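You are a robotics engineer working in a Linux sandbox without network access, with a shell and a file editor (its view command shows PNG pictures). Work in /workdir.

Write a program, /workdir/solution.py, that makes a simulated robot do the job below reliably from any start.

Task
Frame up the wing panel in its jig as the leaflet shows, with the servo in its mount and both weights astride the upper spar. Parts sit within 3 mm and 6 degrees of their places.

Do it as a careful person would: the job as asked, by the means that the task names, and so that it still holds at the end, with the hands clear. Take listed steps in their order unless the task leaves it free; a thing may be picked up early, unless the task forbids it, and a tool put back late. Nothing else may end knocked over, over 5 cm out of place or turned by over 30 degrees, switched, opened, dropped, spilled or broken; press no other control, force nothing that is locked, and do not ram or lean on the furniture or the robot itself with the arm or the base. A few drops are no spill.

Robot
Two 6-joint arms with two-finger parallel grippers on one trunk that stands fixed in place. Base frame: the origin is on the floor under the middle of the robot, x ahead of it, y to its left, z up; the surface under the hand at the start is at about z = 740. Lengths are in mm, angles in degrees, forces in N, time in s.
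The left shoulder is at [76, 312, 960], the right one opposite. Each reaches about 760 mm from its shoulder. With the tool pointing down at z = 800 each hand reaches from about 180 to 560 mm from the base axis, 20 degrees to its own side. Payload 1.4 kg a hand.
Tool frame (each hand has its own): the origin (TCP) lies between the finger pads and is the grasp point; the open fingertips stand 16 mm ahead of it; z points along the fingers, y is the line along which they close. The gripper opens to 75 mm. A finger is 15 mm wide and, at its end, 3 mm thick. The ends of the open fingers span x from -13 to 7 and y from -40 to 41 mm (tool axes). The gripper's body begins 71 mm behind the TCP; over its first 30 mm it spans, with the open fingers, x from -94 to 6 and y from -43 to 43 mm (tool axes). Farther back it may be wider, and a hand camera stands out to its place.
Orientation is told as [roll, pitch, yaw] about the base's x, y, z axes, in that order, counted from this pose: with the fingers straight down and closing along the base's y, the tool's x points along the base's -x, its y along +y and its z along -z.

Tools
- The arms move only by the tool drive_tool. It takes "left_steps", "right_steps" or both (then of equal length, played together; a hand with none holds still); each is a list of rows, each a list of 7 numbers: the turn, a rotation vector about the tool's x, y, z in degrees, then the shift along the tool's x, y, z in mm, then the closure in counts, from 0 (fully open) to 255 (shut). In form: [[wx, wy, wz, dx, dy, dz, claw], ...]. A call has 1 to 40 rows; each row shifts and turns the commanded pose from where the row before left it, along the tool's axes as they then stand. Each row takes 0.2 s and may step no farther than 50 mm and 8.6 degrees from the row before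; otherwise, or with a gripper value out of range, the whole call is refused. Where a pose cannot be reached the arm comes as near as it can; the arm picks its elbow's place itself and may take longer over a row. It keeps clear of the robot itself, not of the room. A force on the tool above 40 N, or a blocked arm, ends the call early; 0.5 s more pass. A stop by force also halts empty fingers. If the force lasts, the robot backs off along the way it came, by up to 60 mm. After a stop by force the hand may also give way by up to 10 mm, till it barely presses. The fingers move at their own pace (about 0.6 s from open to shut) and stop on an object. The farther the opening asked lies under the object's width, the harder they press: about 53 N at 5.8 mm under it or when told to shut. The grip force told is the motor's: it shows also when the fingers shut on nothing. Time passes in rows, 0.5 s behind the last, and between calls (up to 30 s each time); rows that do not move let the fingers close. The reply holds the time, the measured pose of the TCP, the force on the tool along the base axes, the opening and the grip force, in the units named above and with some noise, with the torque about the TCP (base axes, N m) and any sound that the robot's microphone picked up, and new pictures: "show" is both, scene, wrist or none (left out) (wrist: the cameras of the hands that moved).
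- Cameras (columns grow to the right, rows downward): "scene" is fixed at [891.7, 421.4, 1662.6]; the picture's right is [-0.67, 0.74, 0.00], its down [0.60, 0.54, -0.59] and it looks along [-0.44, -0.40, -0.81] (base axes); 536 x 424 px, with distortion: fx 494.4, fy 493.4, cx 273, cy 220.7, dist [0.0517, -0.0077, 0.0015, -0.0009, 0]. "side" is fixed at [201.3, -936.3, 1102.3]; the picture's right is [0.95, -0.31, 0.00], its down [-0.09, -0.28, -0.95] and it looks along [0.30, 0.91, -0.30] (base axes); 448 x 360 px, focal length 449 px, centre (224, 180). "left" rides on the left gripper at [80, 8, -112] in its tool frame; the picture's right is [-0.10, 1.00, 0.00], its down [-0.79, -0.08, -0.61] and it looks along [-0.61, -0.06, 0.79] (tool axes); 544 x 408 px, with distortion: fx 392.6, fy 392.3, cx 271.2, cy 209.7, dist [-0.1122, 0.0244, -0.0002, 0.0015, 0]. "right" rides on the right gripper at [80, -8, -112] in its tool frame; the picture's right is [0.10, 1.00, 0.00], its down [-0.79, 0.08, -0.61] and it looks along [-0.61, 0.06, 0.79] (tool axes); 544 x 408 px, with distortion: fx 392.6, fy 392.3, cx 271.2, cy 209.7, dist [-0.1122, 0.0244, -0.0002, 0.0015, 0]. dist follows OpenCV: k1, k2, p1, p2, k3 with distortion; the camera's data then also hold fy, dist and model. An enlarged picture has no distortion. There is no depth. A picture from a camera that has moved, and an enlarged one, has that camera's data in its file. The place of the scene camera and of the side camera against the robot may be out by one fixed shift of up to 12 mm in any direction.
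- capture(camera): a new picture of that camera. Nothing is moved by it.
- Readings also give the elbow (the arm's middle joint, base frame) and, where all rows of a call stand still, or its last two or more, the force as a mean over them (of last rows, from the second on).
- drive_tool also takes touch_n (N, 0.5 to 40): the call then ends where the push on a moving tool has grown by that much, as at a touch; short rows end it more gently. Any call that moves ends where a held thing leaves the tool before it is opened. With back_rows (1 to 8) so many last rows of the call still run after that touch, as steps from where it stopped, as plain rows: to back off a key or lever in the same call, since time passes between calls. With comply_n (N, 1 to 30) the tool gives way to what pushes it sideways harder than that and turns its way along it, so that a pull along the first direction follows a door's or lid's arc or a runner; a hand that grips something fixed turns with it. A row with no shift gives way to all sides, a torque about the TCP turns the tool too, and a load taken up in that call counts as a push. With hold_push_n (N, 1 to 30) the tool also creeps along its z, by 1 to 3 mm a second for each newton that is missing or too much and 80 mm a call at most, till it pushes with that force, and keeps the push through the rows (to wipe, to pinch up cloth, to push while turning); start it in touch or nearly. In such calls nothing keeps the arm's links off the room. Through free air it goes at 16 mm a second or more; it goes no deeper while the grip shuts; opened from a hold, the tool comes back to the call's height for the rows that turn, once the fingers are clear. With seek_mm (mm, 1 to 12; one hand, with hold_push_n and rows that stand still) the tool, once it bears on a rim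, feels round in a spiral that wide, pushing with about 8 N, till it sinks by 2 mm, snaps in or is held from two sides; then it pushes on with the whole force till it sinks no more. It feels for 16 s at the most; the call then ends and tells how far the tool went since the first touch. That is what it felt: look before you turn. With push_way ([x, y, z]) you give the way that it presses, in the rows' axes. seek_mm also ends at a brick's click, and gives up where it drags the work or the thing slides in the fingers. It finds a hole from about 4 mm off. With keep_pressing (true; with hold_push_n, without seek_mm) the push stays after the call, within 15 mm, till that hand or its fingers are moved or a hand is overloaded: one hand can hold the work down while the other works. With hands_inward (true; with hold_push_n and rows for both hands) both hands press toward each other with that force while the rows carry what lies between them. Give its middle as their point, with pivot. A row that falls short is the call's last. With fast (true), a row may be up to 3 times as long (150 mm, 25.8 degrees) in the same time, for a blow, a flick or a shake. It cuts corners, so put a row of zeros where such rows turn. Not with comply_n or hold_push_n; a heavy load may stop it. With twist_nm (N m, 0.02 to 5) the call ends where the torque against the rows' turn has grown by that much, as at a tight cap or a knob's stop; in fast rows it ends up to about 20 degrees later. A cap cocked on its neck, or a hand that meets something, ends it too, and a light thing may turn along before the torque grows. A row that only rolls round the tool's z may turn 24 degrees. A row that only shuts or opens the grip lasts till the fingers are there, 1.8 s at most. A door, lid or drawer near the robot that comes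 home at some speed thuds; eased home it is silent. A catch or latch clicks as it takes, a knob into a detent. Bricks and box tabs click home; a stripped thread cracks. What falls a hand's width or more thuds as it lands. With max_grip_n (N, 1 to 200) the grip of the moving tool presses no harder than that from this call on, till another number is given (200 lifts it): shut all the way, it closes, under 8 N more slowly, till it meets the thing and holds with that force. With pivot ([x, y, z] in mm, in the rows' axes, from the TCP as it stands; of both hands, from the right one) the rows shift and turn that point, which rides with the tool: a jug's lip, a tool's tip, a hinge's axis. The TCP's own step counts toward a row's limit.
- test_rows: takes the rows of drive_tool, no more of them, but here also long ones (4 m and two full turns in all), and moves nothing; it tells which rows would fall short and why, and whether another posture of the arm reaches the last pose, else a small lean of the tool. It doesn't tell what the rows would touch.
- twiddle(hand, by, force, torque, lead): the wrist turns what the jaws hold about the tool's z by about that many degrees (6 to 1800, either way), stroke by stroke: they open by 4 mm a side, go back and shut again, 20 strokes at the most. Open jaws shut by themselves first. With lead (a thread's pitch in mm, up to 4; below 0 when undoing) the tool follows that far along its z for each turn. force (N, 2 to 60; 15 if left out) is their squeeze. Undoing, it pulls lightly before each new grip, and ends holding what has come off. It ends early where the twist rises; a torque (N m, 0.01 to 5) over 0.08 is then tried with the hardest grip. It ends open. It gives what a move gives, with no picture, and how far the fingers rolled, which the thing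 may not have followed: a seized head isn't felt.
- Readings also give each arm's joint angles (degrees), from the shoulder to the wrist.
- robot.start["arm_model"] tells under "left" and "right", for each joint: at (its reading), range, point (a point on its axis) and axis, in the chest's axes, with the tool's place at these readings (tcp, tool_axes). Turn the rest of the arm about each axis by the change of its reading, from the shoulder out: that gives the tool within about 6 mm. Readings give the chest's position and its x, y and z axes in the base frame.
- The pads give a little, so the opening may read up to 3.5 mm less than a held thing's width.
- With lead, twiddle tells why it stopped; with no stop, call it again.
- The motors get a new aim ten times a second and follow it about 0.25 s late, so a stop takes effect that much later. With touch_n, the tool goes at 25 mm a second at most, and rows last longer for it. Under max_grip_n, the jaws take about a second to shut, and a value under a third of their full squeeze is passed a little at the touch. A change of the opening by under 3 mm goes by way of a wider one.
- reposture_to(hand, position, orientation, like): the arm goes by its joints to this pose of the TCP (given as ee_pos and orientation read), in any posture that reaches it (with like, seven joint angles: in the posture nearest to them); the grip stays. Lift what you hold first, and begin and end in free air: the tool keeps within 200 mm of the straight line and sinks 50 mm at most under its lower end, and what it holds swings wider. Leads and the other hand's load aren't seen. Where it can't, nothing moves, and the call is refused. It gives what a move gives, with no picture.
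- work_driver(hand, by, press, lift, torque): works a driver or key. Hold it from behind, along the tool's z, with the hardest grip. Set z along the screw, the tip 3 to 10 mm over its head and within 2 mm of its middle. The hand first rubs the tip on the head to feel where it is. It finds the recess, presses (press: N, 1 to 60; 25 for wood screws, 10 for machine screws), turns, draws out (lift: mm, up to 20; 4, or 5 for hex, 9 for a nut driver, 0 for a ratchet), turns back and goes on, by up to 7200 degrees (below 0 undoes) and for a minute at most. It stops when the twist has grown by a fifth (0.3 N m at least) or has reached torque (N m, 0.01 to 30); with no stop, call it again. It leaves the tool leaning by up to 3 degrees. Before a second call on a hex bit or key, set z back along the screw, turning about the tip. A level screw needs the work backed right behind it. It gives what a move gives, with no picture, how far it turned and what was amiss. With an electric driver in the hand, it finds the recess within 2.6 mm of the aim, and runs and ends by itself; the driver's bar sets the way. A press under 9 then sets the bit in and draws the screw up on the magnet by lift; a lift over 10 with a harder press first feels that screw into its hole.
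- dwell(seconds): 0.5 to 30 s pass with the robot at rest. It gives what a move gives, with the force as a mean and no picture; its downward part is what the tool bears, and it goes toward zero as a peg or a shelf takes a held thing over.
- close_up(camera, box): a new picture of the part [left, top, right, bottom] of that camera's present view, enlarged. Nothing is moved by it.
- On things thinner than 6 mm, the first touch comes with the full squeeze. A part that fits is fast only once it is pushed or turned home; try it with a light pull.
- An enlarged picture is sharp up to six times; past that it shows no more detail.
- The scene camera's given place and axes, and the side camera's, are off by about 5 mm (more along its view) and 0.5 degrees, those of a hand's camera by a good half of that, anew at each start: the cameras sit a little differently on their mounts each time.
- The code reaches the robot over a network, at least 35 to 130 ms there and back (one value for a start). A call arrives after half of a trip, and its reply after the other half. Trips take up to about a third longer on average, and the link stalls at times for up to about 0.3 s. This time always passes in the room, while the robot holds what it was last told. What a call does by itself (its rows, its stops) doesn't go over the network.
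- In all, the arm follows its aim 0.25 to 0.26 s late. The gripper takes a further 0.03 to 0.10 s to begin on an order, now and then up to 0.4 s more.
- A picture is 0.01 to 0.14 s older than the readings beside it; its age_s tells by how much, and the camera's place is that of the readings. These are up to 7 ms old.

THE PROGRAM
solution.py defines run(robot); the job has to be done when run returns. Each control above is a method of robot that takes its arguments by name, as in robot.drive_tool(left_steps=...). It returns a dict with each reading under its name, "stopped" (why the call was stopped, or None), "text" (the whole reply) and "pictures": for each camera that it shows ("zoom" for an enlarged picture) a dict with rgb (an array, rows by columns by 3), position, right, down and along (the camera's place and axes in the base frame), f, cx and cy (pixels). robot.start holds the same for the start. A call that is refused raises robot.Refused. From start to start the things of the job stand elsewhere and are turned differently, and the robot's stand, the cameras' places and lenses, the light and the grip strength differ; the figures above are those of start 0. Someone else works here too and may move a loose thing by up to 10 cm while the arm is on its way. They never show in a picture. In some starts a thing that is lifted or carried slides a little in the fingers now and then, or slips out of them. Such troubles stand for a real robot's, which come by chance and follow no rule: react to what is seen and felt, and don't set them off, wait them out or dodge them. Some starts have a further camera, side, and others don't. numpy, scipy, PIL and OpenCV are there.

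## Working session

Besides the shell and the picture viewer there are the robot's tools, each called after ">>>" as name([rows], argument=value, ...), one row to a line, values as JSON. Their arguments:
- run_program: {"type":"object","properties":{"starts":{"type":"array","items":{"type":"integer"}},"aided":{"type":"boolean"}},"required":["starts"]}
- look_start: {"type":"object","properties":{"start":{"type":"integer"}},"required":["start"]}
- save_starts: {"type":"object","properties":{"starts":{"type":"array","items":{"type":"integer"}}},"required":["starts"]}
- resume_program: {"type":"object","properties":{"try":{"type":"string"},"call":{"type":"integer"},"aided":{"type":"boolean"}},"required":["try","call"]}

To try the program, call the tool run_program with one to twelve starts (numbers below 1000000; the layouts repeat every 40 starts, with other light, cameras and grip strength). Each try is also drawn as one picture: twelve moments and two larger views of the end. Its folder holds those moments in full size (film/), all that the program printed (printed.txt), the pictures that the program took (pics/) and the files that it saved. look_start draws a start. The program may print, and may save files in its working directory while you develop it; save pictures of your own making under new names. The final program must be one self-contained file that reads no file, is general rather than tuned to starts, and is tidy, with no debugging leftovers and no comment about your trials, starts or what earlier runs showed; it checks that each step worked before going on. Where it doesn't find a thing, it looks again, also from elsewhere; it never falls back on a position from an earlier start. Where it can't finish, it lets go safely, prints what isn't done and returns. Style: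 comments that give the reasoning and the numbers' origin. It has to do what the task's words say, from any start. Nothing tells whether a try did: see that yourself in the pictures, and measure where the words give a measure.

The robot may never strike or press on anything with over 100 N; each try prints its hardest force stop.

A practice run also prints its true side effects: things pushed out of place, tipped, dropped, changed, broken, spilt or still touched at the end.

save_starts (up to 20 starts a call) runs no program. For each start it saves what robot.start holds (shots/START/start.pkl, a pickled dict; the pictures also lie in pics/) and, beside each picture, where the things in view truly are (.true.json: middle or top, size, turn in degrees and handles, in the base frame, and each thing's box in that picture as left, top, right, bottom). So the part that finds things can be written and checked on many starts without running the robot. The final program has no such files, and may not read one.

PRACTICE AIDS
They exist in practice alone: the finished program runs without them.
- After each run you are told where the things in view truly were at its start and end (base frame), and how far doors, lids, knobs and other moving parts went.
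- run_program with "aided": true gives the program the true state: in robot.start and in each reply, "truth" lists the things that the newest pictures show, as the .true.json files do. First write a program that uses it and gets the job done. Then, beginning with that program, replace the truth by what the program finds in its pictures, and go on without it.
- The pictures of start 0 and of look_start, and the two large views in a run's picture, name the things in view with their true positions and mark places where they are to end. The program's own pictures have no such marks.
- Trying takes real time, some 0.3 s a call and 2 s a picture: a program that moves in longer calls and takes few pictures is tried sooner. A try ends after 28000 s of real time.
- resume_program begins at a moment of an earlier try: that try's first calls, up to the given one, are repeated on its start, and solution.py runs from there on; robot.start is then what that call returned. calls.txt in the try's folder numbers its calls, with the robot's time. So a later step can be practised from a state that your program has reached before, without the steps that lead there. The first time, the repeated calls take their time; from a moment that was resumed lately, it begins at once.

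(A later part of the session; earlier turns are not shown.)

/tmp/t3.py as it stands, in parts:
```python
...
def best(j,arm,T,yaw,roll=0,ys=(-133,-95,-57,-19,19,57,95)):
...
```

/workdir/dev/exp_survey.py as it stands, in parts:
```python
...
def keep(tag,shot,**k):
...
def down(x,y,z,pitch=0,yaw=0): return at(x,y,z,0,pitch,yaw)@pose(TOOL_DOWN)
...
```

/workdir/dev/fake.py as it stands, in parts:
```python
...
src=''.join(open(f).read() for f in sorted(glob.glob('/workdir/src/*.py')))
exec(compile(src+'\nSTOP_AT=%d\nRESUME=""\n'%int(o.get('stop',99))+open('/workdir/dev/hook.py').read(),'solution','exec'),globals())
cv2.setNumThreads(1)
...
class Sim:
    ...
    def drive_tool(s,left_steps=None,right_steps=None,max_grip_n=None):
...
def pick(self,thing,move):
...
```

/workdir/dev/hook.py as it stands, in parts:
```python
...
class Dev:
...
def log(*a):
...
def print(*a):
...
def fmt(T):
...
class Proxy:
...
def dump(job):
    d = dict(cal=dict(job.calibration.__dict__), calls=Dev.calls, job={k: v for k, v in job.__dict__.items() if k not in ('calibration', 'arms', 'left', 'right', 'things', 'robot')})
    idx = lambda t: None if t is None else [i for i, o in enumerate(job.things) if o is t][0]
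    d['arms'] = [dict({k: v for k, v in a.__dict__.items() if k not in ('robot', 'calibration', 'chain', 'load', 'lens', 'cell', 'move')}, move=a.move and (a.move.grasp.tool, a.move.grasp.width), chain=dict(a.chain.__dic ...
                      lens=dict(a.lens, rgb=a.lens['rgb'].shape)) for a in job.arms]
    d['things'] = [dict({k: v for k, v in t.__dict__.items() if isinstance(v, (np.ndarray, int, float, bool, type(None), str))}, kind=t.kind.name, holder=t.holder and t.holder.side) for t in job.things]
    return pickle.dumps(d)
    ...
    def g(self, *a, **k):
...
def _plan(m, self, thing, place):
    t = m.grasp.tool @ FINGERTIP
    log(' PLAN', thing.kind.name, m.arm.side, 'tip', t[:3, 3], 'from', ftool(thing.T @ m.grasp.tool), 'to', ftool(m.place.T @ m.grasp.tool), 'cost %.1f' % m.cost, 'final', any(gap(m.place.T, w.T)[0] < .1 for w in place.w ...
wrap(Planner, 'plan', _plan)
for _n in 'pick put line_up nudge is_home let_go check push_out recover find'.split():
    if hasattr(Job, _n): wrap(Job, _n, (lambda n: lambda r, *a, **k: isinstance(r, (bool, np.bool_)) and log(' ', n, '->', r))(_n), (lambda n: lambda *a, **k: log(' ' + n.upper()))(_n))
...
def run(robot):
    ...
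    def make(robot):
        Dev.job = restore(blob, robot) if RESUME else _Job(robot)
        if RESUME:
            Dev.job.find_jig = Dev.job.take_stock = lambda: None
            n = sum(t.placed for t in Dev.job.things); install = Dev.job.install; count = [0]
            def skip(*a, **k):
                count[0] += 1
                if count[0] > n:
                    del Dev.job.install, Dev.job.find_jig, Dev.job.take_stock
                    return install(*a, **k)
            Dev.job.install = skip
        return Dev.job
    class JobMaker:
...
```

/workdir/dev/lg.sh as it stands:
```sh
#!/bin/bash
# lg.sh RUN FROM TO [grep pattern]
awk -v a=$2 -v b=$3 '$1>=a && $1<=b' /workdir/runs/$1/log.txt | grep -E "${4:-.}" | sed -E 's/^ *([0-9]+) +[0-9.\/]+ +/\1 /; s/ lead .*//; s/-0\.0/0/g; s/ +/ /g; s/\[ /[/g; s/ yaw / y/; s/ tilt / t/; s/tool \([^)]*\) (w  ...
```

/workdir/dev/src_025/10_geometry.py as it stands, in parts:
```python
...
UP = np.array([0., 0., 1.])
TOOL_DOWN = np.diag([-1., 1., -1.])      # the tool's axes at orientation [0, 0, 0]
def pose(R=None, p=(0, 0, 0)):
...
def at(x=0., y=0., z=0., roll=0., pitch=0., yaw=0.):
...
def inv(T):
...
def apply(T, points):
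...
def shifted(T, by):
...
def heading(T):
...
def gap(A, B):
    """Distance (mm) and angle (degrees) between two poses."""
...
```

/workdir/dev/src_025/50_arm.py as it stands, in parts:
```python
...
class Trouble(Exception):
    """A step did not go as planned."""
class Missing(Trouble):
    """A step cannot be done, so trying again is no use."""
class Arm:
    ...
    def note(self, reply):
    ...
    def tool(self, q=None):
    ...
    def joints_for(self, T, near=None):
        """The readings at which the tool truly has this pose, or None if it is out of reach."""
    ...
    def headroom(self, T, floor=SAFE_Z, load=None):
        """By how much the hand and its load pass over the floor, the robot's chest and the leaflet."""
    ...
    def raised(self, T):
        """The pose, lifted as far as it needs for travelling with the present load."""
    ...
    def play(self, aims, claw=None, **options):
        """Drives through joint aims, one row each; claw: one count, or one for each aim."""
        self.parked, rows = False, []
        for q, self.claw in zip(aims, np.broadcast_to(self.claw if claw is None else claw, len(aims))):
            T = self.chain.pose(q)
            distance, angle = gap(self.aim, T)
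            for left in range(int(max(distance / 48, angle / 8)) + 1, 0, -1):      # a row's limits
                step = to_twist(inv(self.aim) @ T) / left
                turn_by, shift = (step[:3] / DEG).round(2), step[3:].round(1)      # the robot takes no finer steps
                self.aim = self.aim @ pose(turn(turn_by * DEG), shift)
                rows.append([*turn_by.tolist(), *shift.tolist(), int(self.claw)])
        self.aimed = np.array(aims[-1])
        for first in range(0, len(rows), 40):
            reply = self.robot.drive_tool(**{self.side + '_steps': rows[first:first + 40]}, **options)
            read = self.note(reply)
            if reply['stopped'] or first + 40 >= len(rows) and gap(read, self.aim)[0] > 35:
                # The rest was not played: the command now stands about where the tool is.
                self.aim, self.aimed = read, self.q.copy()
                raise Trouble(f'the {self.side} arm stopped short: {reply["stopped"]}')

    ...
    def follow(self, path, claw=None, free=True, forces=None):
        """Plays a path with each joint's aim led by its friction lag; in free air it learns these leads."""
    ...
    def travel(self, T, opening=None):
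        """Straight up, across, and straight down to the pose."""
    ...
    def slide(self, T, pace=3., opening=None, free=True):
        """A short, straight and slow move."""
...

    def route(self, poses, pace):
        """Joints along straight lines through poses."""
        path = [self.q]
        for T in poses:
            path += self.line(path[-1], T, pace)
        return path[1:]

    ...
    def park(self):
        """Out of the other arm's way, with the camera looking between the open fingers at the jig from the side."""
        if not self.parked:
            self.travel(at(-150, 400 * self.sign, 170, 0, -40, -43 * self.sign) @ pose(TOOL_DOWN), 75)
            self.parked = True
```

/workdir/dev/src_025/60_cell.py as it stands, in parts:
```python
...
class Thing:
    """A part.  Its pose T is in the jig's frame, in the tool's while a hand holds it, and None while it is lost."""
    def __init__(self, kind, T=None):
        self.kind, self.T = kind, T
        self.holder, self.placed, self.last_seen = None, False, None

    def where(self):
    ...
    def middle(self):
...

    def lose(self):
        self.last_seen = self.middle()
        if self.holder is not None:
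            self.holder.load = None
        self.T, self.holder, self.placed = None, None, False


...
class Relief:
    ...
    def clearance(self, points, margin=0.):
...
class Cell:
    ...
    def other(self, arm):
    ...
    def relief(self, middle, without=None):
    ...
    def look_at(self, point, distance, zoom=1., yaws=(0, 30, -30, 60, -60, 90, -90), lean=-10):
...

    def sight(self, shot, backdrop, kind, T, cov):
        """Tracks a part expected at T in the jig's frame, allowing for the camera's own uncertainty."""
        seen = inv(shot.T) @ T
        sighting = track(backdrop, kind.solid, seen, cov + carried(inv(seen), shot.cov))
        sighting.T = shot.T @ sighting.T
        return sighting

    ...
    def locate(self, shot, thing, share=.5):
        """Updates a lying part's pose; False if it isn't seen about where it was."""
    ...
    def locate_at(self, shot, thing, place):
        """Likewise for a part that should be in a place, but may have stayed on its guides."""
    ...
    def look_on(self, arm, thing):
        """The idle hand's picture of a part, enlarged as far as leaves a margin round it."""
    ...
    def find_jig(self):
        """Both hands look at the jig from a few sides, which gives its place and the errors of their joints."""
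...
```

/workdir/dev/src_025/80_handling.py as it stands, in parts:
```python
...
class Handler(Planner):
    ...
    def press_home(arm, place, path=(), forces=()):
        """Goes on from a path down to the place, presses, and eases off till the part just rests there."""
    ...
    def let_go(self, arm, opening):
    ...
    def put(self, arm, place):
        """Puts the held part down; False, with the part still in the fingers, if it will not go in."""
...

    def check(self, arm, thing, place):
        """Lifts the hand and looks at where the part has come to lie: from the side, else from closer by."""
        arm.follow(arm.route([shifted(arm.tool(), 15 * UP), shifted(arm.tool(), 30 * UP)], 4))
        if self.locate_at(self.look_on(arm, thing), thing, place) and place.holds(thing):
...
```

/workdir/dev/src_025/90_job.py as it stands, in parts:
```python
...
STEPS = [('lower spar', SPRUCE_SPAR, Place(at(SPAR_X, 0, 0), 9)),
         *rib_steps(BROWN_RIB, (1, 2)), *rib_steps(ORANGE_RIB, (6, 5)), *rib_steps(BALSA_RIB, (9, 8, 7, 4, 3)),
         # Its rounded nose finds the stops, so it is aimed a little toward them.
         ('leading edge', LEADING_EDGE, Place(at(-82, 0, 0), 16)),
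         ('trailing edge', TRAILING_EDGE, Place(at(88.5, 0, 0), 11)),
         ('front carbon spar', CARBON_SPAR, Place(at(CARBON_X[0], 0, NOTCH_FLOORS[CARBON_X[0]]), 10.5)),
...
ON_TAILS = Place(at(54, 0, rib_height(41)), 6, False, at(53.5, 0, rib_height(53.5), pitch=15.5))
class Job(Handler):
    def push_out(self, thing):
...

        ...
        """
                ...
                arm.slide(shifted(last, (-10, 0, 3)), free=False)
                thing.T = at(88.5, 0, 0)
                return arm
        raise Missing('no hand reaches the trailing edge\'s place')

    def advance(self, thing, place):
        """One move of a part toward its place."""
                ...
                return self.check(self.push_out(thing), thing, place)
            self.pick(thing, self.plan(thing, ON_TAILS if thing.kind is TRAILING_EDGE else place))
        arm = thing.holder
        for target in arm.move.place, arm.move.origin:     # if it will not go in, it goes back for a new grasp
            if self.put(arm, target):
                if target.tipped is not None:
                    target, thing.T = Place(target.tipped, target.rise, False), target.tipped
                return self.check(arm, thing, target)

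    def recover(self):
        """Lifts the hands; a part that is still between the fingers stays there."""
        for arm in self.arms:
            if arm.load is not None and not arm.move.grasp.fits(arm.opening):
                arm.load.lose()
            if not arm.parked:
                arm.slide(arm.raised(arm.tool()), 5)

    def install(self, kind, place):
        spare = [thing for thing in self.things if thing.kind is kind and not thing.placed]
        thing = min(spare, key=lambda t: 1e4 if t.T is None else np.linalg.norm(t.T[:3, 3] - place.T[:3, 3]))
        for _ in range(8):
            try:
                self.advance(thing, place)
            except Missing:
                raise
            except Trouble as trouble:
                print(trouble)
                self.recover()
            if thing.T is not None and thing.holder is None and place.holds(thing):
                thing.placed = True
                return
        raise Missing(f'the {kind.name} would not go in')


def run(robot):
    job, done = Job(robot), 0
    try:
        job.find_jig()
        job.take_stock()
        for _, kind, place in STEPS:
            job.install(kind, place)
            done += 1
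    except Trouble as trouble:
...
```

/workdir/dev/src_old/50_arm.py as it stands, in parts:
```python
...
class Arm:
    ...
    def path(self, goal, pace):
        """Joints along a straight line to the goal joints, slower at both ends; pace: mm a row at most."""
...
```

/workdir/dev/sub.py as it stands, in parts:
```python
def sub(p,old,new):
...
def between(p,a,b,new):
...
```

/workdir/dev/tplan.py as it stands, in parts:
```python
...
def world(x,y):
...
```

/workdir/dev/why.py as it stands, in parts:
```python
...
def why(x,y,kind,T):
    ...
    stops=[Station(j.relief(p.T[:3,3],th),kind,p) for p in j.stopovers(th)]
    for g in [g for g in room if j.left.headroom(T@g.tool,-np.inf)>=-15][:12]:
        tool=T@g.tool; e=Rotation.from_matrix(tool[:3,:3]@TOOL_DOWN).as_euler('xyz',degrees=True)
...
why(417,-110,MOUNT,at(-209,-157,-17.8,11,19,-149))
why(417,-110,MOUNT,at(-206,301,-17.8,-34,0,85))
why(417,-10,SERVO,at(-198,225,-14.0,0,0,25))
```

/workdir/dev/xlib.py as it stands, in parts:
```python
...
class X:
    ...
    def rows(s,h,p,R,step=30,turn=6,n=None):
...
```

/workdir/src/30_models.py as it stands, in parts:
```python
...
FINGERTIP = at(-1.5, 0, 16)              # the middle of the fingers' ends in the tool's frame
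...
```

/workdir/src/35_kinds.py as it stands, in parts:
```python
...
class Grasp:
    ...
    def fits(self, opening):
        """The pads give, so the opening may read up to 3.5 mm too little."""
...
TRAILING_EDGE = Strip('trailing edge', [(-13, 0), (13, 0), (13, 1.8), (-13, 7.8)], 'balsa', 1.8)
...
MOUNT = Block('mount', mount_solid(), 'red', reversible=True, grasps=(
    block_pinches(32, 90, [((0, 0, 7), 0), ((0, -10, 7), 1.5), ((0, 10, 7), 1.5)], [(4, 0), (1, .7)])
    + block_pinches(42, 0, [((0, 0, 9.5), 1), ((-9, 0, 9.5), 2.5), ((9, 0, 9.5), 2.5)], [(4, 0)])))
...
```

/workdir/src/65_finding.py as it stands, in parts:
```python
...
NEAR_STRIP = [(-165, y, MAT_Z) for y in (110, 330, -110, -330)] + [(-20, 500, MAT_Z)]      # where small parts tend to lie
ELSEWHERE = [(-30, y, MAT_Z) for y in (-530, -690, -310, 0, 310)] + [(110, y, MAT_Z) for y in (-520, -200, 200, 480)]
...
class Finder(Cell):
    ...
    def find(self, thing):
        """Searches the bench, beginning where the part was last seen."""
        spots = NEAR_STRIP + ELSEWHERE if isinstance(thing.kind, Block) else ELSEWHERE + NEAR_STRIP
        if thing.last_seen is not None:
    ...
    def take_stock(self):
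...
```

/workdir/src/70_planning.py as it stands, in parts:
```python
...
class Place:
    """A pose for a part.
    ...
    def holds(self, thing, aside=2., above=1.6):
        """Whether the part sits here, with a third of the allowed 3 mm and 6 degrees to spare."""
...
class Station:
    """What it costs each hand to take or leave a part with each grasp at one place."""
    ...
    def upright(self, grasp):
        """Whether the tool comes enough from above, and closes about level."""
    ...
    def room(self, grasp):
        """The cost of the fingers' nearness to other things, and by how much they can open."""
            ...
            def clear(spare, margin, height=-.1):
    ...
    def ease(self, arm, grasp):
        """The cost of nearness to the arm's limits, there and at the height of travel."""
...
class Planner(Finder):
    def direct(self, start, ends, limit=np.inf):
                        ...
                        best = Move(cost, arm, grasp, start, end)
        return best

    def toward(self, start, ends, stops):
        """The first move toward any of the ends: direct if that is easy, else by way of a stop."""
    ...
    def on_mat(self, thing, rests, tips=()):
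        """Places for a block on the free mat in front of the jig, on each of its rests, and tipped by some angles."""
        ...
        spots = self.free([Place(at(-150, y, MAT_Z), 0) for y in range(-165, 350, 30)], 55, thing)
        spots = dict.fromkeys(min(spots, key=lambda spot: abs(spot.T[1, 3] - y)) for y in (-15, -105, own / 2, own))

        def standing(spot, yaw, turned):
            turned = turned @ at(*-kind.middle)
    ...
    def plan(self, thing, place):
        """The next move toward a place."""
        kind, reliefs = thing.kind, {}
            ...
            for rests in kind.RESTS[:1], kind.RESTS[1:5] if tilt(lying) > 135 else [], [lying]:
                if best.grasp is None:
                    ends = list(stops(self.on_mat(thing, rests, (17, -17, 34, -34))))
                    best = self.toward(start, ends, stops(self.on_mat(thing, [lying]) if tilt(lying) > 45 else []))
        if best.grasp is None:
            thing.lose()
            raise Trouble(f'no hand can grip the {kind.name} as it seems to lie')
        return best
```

```bash
cd /workdir; python3 - <<'E'
exec(open('dev/sub.py').read())
sub('70_planning.py',"""        spots = dict.fromkeys(min(spots, key=lambda spot: abs(spot.T[1, 3] - y)) for y in (-15, -105, own / 2, own))
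""","""        spots = dict.fromkeys(min(spots, key=lambda spot: abs(spot.T[1, 3] - y))
                              for y in (-15, -105, own / 2, own) if spots)
""")
sub('60_cell.py',"""        self.holder, self.placed, self.last_seen = None, False, None
""","""        self.holder, self.placed, self.last_seen, self.hints = None, False, None, []
""")
sub('60_cell.py',"""    def lose(self):
        self.last_seen = self.middle()
""","""    def lose(self, *hints):
        \"\"\"Forgets the pose; hints are poses in which the part may well be found.\"\"\"
        self.last_seen, self.hints = self.middle(), list(hints)
""")
sub('60_cell.py',"""    def sight(self, shot, backdrop, kind, T, cov):""",'''    def look_over(self, thing, again=False):
        """A close look at a lying part, from a side that shows its length; again: from another side."""
        if isinstance(thing.kind, Strip):
            across = (heading(thing.T) + 90) % 180 - 90
            return self.look_at(thing.middle(), 275, 1, across + np.array([0, 15, -15, 180]), -25 if again else -10)
        side = 1 if (thing.middle()[1] > 0) != again else -1
        return self.look_at(thing.middle(), 230, 1.4, side * np.array([35, 20, -35, 50, -20]))

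    def sight(self, shot, backdrop, kind, T, cov):''')
sub('65_finding.py',"""        spots = NEAR_STRIP + ELSEWHERE if""","""        while thing.hints:
            thing.T, seen = thing.hints.pop(), False
            try:
                seen = self.locate(self.look_over(thing), thing, .6)
            finally:
                thing.T = thing.T if seen else None
            if seen:
                return
        spots = NEAR_STRIP + ELSEWHERE if""")
sub('80_handling.py',"""                thing.lose()
                raise Trouble(f'the {kind.name} is not where it was')""","""                thing.lose(thing.T)
                raise Trouble(f'the {kind.name} is not where it was')""")
between('80_handling.py',"    def check(self, arm, thing, place):",None,'''    def give_back(self, arm):
        """Sets the held part down where it was picked up, by the readings alone."""
        thing, origin = arm.load, arm.move.origin.T
        arm.travel(shifted(origin, 11 * UP) @ inv(thing.T))
        self.press_home(arm, arm.move.origin)
        self.let_go(arm, arm.move.opening)
        thing.lose(origin)

    def check(self, arm, thing, place):
        """Looks at where a part has come to lie: from the side with the other hand, else from closer by."""
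        if self.locate_at(self.look_on(arm, thing), thing, place) and place.holds(thing):
            return
        if not any(self.locate_at(self.look_over(thing, again), thing, place) for again in (False, True)):
            thing.lose()

''')
sub('50_arm.py',"""    def route(self, poses, pace):""",'''    def back_off(self):
        self.follow(self.route([shifted(self.tool(), 15 * UP), shifted(self.tool(), 30 * UP)], 4))

    def route(self, poses, pace):''')
sub('50_arm.py',"""            reply = self.robot.drive_tool(**{self.side + '_steps': rows[first:first + 40]}, **options)
            read = self.note(reply)
""","""            reply = self.robot.drive_tool(**{self.side + '_steps': rows[first:first + 40]}, **options)
            read = self.note(reply)
""")
sub('50_arm.py',"""0, -40, -43 * self.sign) @ pose(TOOL_DOWN), 75)
""","""0, -40, -43 * self.sign) @ pose(TOOL_DOWN),
                        75 if self.load is None else None)
""")
sub('90_job.py',"""                thing.T = at(88.5, 0, 0)
                return arm""","""                arm.back_off()
                thing.T = at(88.5, 0, 0)
                return arm""")
between('90_job.py',"        arm = thing.holder\n",None,'''        arm = thing.holder
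        for target in arm.move.place, arm.move.origin:     # if it will not go in, it goes back for a new grasp
            if self.put(arm, target):
                arm.back_off()
                if target.tipped is not None:
                    target, thing.T = Place(target.tipped, target.rise, False), target.tipped
                return self.check(arm, thing, target)
        raise Trouble(f'the {thing.kind.name} does not sit down')

    def recover(self, keep):
        """Lifts the hands.  A part that is still between the fingers is kept there, or else set down."""
        for arm in self.arms:
            thing = arm.load
            if thing is not None and not arm.move.grasp.fits(arm.opening):
                print(f'the {thing.kind.name} has left the fingers')
                thing.lose(*[end.T for end in (arm.move.place, arm.move.origin) if gap(end.T, thing.where())[0] < 60])
            try:
                if not arm.parked:
                    arm.slide(arm.raised(arm.tool()), 5)
                if arm.load is not None and not keep:
                    self.give_back(arm)
            except Trouble as trouble:
                print(trouble)

    def fitted(self, kind, place):
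        return next((thing for thing in self.things if thing.kind is kind and thing.placed and place.holds(thing)), None)

    def undone(self):
        return [(name, kind, place) for name, kind, place in STEPS if not self.fitted(kind, place)]

    def is_pinned(self, thing):
        """Whether something lies on the part, and would be torn out with it."""
        return self.relief(thing.middle(), thing).clearance(apply(thing.T, thing.kind.surface), -2) < -5

    def install(self, kind, place):
        spare = [thing for thing in self.things if thing.kind is kind and not thing.placed]
        thing = min(spare, key=lambda t: 1e4 if t.T is None else np.linalg.norm(t.T[:3, 3] - place.T[:3, 3]))
        for _ in range(12):
            if thing.T is not None and thing.holder is None:
                thing.placed = place.holds(thing)
                if thing.placed:
                    return
                if gap(thing.T, place.T)[0] < 10 and self.is_pinned(thing):
                    break
            first_try = thing.holder is None
            try:
                self.advance(thing, place)
            except Missing:
                raise
            except Trouble as trouble:
                print(trouble)
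                self.recover(keep=first_try)
        raise Missing(f'the {kind.name} would not go in')

    def review(self):
        """Looks once more at every part that is in, since later work or someone else may have shifted it."""
        for _, kind, place in STEPS:
            thing = self.fitted(kind, place)
            if thing is not None and not self.is_pinned(thing):
                arm = self.right if place.T[1, 3] > 0 else self.left
                self.other(arm).park()
                self.check(arm, thing, place)
                thing.placed = thing.T is not None and place.holds(thing)

    def build(self):
        self.find_jig()
        self.take_stock()
        for _ in range(3):
            for _, kind, place in self.undone():
                self.install(kind, place)
            self.review()
            if not self.undone():
                return

    def withdraw(self):
        """Sets down what is held and takes the hands clear."""
        for _ in range(3):
            try:
                for arm in self.arms:
                    if arm.load is not None:
                        self.recover(keep=False)
                    arm.park()
            except Trouble as trouble:
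                print(trouble)


def run(robot):
    job = Job(robot)
    try:
        job.build()
    except (Trouble, robot.Refused) as trouble:
        print(trouble)
    finally:
        job.withdraw()
    undone = [name for name, _, _ in job.undone()]
    print('Not done: ' + ', '.join(undone) if undone else 'The panel is framed up.')
''')
s=open('dev/hook.py').read()
a=s.index("            n = sum(t.placed for t in Dev.job.things); install"); b=s.index("        return Dev.job")
s=s[:a]+s[b:]
s=s.replace("if k not in ('calibration', 'arms', 'left', 'right', 'things', 'robot')","if k not in ('calibration', 'arms', 'left', 'right', 'things', 'robot', 'find_jig', 'take_stock')")
s=s.replace("recover find'","recover find review give_back withdraw'")
s=s.replace("isinstance(v, (np.ndarray, int, float, bool, type(None), str))","isinstance(v, (np.ndarray, int, float, bool, np.bool_, type(None), str, list))")
open('dev/hook.py','w').write(s)
E
(python3 dev/fake.py 417 -110 name=0 seed=1 skip=15 mount=-206,301,-17.8,-34,0,85 side=1; dev/sm.sh fake0) 2>&1 | tail -8 &
(python3 dev/fake.py 467 -110 name=1 seed=2 skip=10 le=20 drop=carbon:8; dev/sm.sh fake1) 2>&1 | tail -8; wait
```

```text
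[85] no hand can grip the mount as it seems to lie
[90] no hand can grip the mount as it seems to lie
[95] no hand can grip the mount as it seems to lie
[96] the mount would not go in
[97] Not done: servo mount, servo, weight by the root, weight by the tip
calls 97 pics 42 t 189 real 56
in place: 15 of 19
== fake0: 21 S15;21 FIND;28 FIND;30 FIND;32 FIND;34 no hand can grip the mount as it seems to lie;35 FIND;37 no hand can look at [-279.  301.  -14.];45 no hand can grip the mount as it seems to lie;46 FIND;50 no hand can grip the mount as it seems to lie;51 FIND;55 no hand can grip the mount as it seems to lie;56 FIND;60 no hand can grip the mount as it seems to lie;61 FIND;65 no hand can grip the mount as it seems to lie;66 FIND;70 no hand can grip the mount as it seems to lie;71 FIND;75 no hand can grip the mount as it seems to lie;76 FIND;80 no hand can grip the mount as it seems to lie;81 FIND;85 no hand can grip the mount as it seems to lie;86 FIND;90 no hand can grip the mount as it seems to lie;91 FIND;95 no hand can grip the mount as it seems to lie;96 the mount would not go in;97 NOT DONE;
[79] the right arm stopped short: stopped in row 18 (right hand): the held thing left the tool
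[79] the carbon spar has left the fingers
[263] The panel is framed up.
calls 263 pics 122 t 549 real 67
in place: 19 of 19
== fake1: 21 S10;21 FIND;45 TEXT SIM fingers hit;47 S11;73 S12;79 TEXT SIM dropped at (-35.8 -207.8 26.0|0.0 0.0 107.0);79 the right arm : the held thing left the tool;79 the carbon spar has left the fingers;80 FIND;101 TEXT SIM fingers hit;102 TEXT SIM fingers hit;103 S13;123 S14;139 NH;140 TEXT SIM load scrapes;142 NH;143 TEXT SIM load scrapes;150 S15;150 FIND;158 FIND;160 FIND;162 FIND;203 S16;214 TEXT SIM load scrapes;219 S17;237 S18;263 The panel is framed up.;
```

```bash
cd /workdir; dev/lg.sh fake0 21 45 "identify|leads" | head; dev/lg.sh fake1 125 150 "PLAN|load|NUDGE" | head -12; python3 - <<'E'
import re
s=open('/workdir/dev/why.py').read()
s=s[:s.index('why(467')]+"why(417,-110,MOUNT,at(-206,301,-17.8,-34,0,85))\n"
s=s.replace("[:12]","[:40]").replace("if j.left.headroom(T@g.tool,-np.inf)>=-15]","if j.left.headroom(T@g.tool,-np.inf)>=-15 and j.left.ease(T@g.tool)>0]")
open('/workdir/dev/why.py','w').write(s)
E
python3 dev/why.py
```

```text
23 leads [('brass', [-147.0, 111.0], 1342), ('brass', [-164.0, 291.0], 1742), ('red', [-195.0, 304.0], 317), ('dark', [-160.0, -7.0], 625)]
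28 identify mount margin 0.32 0.99 177 (-205.8 300.8 -16.7|-34.4 0.4 84.9) TRUE [-209.1 301.3 -13.2] y85 t34 off [-0.2 0.2 -1. ]
30 identify servo margin 0.43 0.94 196 (-146.1 -5.4 -8.0|64.2 89.7 -105.9) TRUE [-159.4 -7.8 -8. ] y-170 t90 off [-0.1 -0.1 -0.1]
32 identify weight margin 0.52 0.99 168 (-166.4 286.0 -14.0|-0.2 0.0 103.9) TRUE [-166.8 286.2 -1. ] y104 t0 off [-0.4 0.2 -0. ]
34 identify weight margin 0.35 0.99 169 (-149.8 110.6 -14.1|0.0 0.2 13.7) TRUE [-149.9 110.6 -1. ] y14 t0 off [-0.1 -0.1 0.1]
37 leads [('red', [-194.0, 300.0], 258)]
39 leads [('red', [-194.0, 300.0], 258)]
41 leads [('red', [-194.0, 300.0], 258)]
43 leads [('red', [-194.0, 300.0], 258), ('red', [-195.0, 300.0], 311)]
45 identify mount margin 0.55 0.94 181 (-206.1 300.9 -16.8|-34.2 -0.1 85.0) TRUE [-209.1 301.3 -13.2] y85 t34 off [0. 0.1 -1. ]
132 load own T 0.98 50 (-25.3 0.1 41.2|0.0 -0.5 -179.9) slid [-0.5 0. 0.1] TRUE [-25.2 0. 44.9] y180 t0 off [0.1 -0.1 -0.3]
133 load side T 0.98 190 [187|187] (-25.3 0.2 41.0|0 -0.5 -179.9) slid [-0.1 -0.1 0.3] TRUE [-25.2 0. 44.9] y180 t0 off [0.1 -0.2 -0.1]
135 load own T 0.88 60 (-24.6 -0.3 30.9|0.0 0.7 179.5) slid [0.3 0.3 -0.2] TRUE [-24.8 -0.5 34.9] y180 t1 off [-0.2 -0.2 -0. ]
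138 load own T 0.88 57 (-25.5 0.0 27.4|0.0 -0.6 -179.9) slid [-0.3 0.3 0. ] TRUE [-25.6 -0.2 31.4] y-180 t0 off [-0.1 -0.2 0. ]
139 load side T 1.00 200 [200|200] (-25.5 -0.4 27.3|0.1 -0.6 -179.9) slid [0.1 0.4 -0.1] TRUE [-25.6 -0.2 31.4] y-180 t0 off [-0.1 0.2 0.1]
139 NUDGE
140 TEXT SIM load scrapes
141 load own T 0.97 75 (-12.1 6.4 26.2|-1.3 2.5 -179.3) slid [-0.6 0.3 0.1] TRUE [-12.2 6.6 30.1] y-179 t3 off [0.1 0.3 -0.1]
142 load side T 0.97 179 [174|174] (-12.1 6.7 26.2|-1.3 2.5 -179.3) slid [-0. -0.3 0.1] TRUE [-12.2 6.6 30.1] y-179 t3 off [0.1 -0. -0.1]
143 TEXT SIM load scrapes
144 load own T 0.95 71 (-25.0 0.3 30.9|0.0 0.5 179.9) slid [-0.1 0.3 0. ] TRUE [-25.1 0.1 34.9] y-180 t1 off [-0.1 -0.2 0. ]
146 load own T 0.94 67 (-25.1 0.1 19.9|0.0 0.0 -179.9) slid [-0.1 0.2 0. ] TRUE [-25.1 -0.1 24. ] y-180 t0 off [0. -0.2 0.1]
mount (417, -110) upright 162 room 100
   w 32 [ 0. 16. -5.] tip [0.   0.77 6.36] lean 50 head -14 ['43', '-9'] (3.0, 12) stop up False (inf, 0.0)
   w 32 [ 0. 26. -5.] tip [0.   0.87 6.5 ] lean 60 head 1 ['42', '-9'] (7.0, 4) stop up False (inf, 0.0)
   w 32 [ 0. 16. -5.] tip [ 0.   -6.94  4.43] lean 50 head -11 ['45', '-9'] (1.5, 16) stop up False (inf, 0.0)
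   w 32 [ 0. 26. -5.] tip [ 0.   -6.54  5.  ] lean 60 head 702 ['41', '-9'] (1.5, 16) stop up False (inf, 0.0)
   w 32 [ 0. 36. -5.] tip [ 0.   -6.24  5.63] lean 70 head 589 ['31', '-9'] (7.0, 16) stop up False (inf, 0.0)
   w 32 [ 0. 16. -5.] tip [ 0.   -9.23  6.36] lean 50 head -8 ['45', '-9'] (0.0, 16) stop up False (inf, 0.0)
   w 32 [ 0. 26. -5.] tip [ 0.   -9.13  6.5 ] lean 60 head 701 ['40', '-9'] (0.0, 16) stop up False (inf, 0.0)
   w 32 [ 0. 36. -5.] tip [ 0.   -9.06  6.66] lean 70 head 587 ['30', '-9'] (0.0, 16) stop up False (inf, 0.0)
```

```bash
cd /workdir; cat > /tmp/t.py <<'E'
import sys; sys.path.insert(0,'/workdir/dev')
from tplan import *
j=world(417,-110); j.things=j.things[:15]; T=at(-206,301,-17.8,-34,0,85); kind=MOUNT
th=Thing(kind,T); j.things.append(th)
s=Station(j.relief(T[:3,3],th),kind,Place(T,11,False))
for g in kind.grasps:
    if s.upright(g) and s.room(g)[0]<99 and j.left.headroom(T@g.tool,-np.inf)>=0 and j.left.ease(T@g.tool)>0:
        print((g.tool@FINGERTIP)[:3,3],s.ease(j.left,g),[round(j.left.ease(shifted(T@g.tool,UP*z))) for z in range(0,120,20)],j.left.joints_for(T@g.tool))
        G=g
        if s.ease(j.left,g)<99:
          n=[0,0,0]
          for p in j.on_mat(th,kind.RESTS[:1],(17,-17,34,-34)):
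            e=Station(j.relief(p.T[:3,3],th),kind,p)
            if e.upright(g):
                n[0]+=1
                if e.room(g)[0]<99: n[1]+=1; n[2]+=e.ease(j.left,g)<99
          print(n)
E
python3 /tmp/t.py
```

```text
[0.   0.87 6.5 ] 0.429928791622209 [42, 38, 34, 30, 26, 21] [ 24.22  36.39 122.51  45.83  81.71  17.4 ]
[64, 46, np.int64(12)]
[ 0.   -6.54  5.  ] 0.450461624011967 [41, 37, 33, 29, 24, 20] [ 23.77  36.74 120.66  47.38  81.89  16.99]
[64, 45, np.int64(12)]
[ 0.   -6.24  5.63] 0.6299157116677773 [31, 27, 24, 20, 17, 13] [ 22.45  46.21 111.14  57.37  79.85  14.27]
[32, 29, np.int64(8)]
[ 0.   -9.13  6.5 ] 0.46263644321693476 [40, 36, 32, 28, 24, 19] [ 23.69  36.42 120.29  48.08  81.93  16.92]
[64, 45, np.int64(11)]
[ 0.   -9.06  6.66] 0.6534747054240136 [30, 27, 23, 20, 16, 12] [ 22.35  46.   110.68  58.05  79.9   14.19]
[32, 28, np.int64(8)]
```

```bash
cd /workdir; python3 - <<'E'
exec(open('dev/sub.py').read())
between('70_planning.py',"        if best.grasp is None:\n            thing.lose()",None,'''        return best

''')
sub('70_planning.py','"""The next move toward a place."""','"""The next move toward a place; it has no grasp if there is none."""')
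sub('90_job.py',"""            self.pick(thing, self.plan(thing, ON_TAILS if thing.kind is TRAILING_EDGE else place))
""","""            move = self.plan(thing, ON_TAILS if thing.kind is TRAILING_EDGE else place)
            if move.grasp is None:
                return self.make_room(thing)
            self.pick(thing, move)
""")
sub('90_job.py',"""    def advance(self, thing, place):""",'''    def make_room(self, thing):
        """For a part that no hand can grip: moves a loose neighbour aside, or else has the part looked at afresh."""
        for other in self.things:
            if (isinstance(other.kind, Block) and other is not thing and other.T is not None and not other.placed
                    and np.linalg.norm(other.middle() - thing.middle()) < 70):
                for place in self.on_mat(other, other.kind.RESTS[:1])[:1]:
                    if self.plan(other, place).grasp is not None:
                        return self.advance(other, place)
        thing.lose()
        raise Trouble(f'no hand can grip the {thing.kind.name} as it seems to lie')

    def advance(self, thing, place):''')
sub('90_job.py',"""    def recover(self, keep):
        \"\"\"Lifts the hands.  A part that is still between the fingers is kept there, or else set down.\"\"\"""","""    def recover(self, keep=None):
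        \"\"\"Lifts the hands.  A part that is still between the fingers is set down, unless it is the one to keep.\"\"\"""")
sub('90_job.py',"if arm.load is not None and not keep:","if arm.load not in (None, keep):")
sub('90_job.py',"""            first_try = thing.holder is None
""","""            keep = thing if thing.holder is None else None       # one more try with the same grasp, not two
""")
sub('90_job.py',"self.recover(keep=first_try)","self.recover(keep)")
sub('90_job.py',"self.recover(keep=False)","self.recover()")
s=open('dev/hook.py').read()
s=s.replace("    t = m.grasp.tool @ FINGERTIP\n","    if m.grasp is None: return log(' PLAN none', thing.kind.name, fmt(thing.T))\n    t = m.grasp.tool @ FINGERTIP\n")
s=s.replace("recover find review","recover find make_room review")
open('dev/hook.py','w').write(s)
for f in 'dev/tplan.py','dev/mc.py':
    s=open(f).read(); import re
    s=re.sub(r"( +)try: (m=j.plan\(.*\))\n +except Trouble as e:",r"\1\2\n\1if m.grasp is None:",s); open(f,'w').write(s)
E
(python3 dev/fake.py 417 -110 name=0 seed=1 skip=15 mount=-206,301,-17.8,-34,0,85 side=1; dev/sm.sh fake0) 2>&1 | tail -8 &
(python3 dev/fake.py 517 -60 name=1 seed=3 skip=15 move=weight:60,-70,40 drop=servo:8 tumble=1; dev/sm.sh fake1) 2>&1 | tail -8; wait
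```

```text
[104] the servo is not where it was
[183] The panel is framed up.
calls 183 pics 85 t 415 real 38
in place: 19 of 19
== fake0: 21 S15;21 FIND;28 FIND;30 FIND;32 FIND;81 TEXT SIM fingers hit;82 TEXT SIM fingers hit;83 S16;104 the servo is not where it was;105 FIND;140 TEXT SIM fingers hit;142 S17;159 S18;183 The panel is framed up.;
solution:2108: UserWarning: Gimbal lock detected. Setting third angle to zero since it is not possible to uniquely determine all angles.
[78] the right arm stopped short: stopped in row 16 (right hand): the held thing left the tool
[78] the servo has left the fingers
[125] the weight is not where it was
[177] The panel is framed up.
calls 177 pics 84 t 402 real 42
in place: 19 of 19
== fake1: 21 S15;21 FIND;28 FIND;30 FIND;32 FIND;70 TEXT SIM fingers hit;71 TEXT SIM fingers hit;72 S16;78 TEXT SIM dropped at (-135.4 128.2 -8.0|144.9 90.0 0.0);78 the right arm : the held thing left the tool;78 the servo has left the fingers;79 FIND;119 TEXT SIM fingers hit;121 S17;121 TEXT SIM moved to (-104.4 -120.3 9.2|0.0 0.0 46.0);125 the weight is not where it was;126 FIND;149 TEXT SIM fingers hit;151 S18;177 The panel is framed up.;
```

```bash
cd /workdir; python3 dev/build.py; df -h /workdir | tail -1; du -sh runs
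```

```text
/dev/vda        252G  3.7G   78G   5% /
2.2G	runs
```

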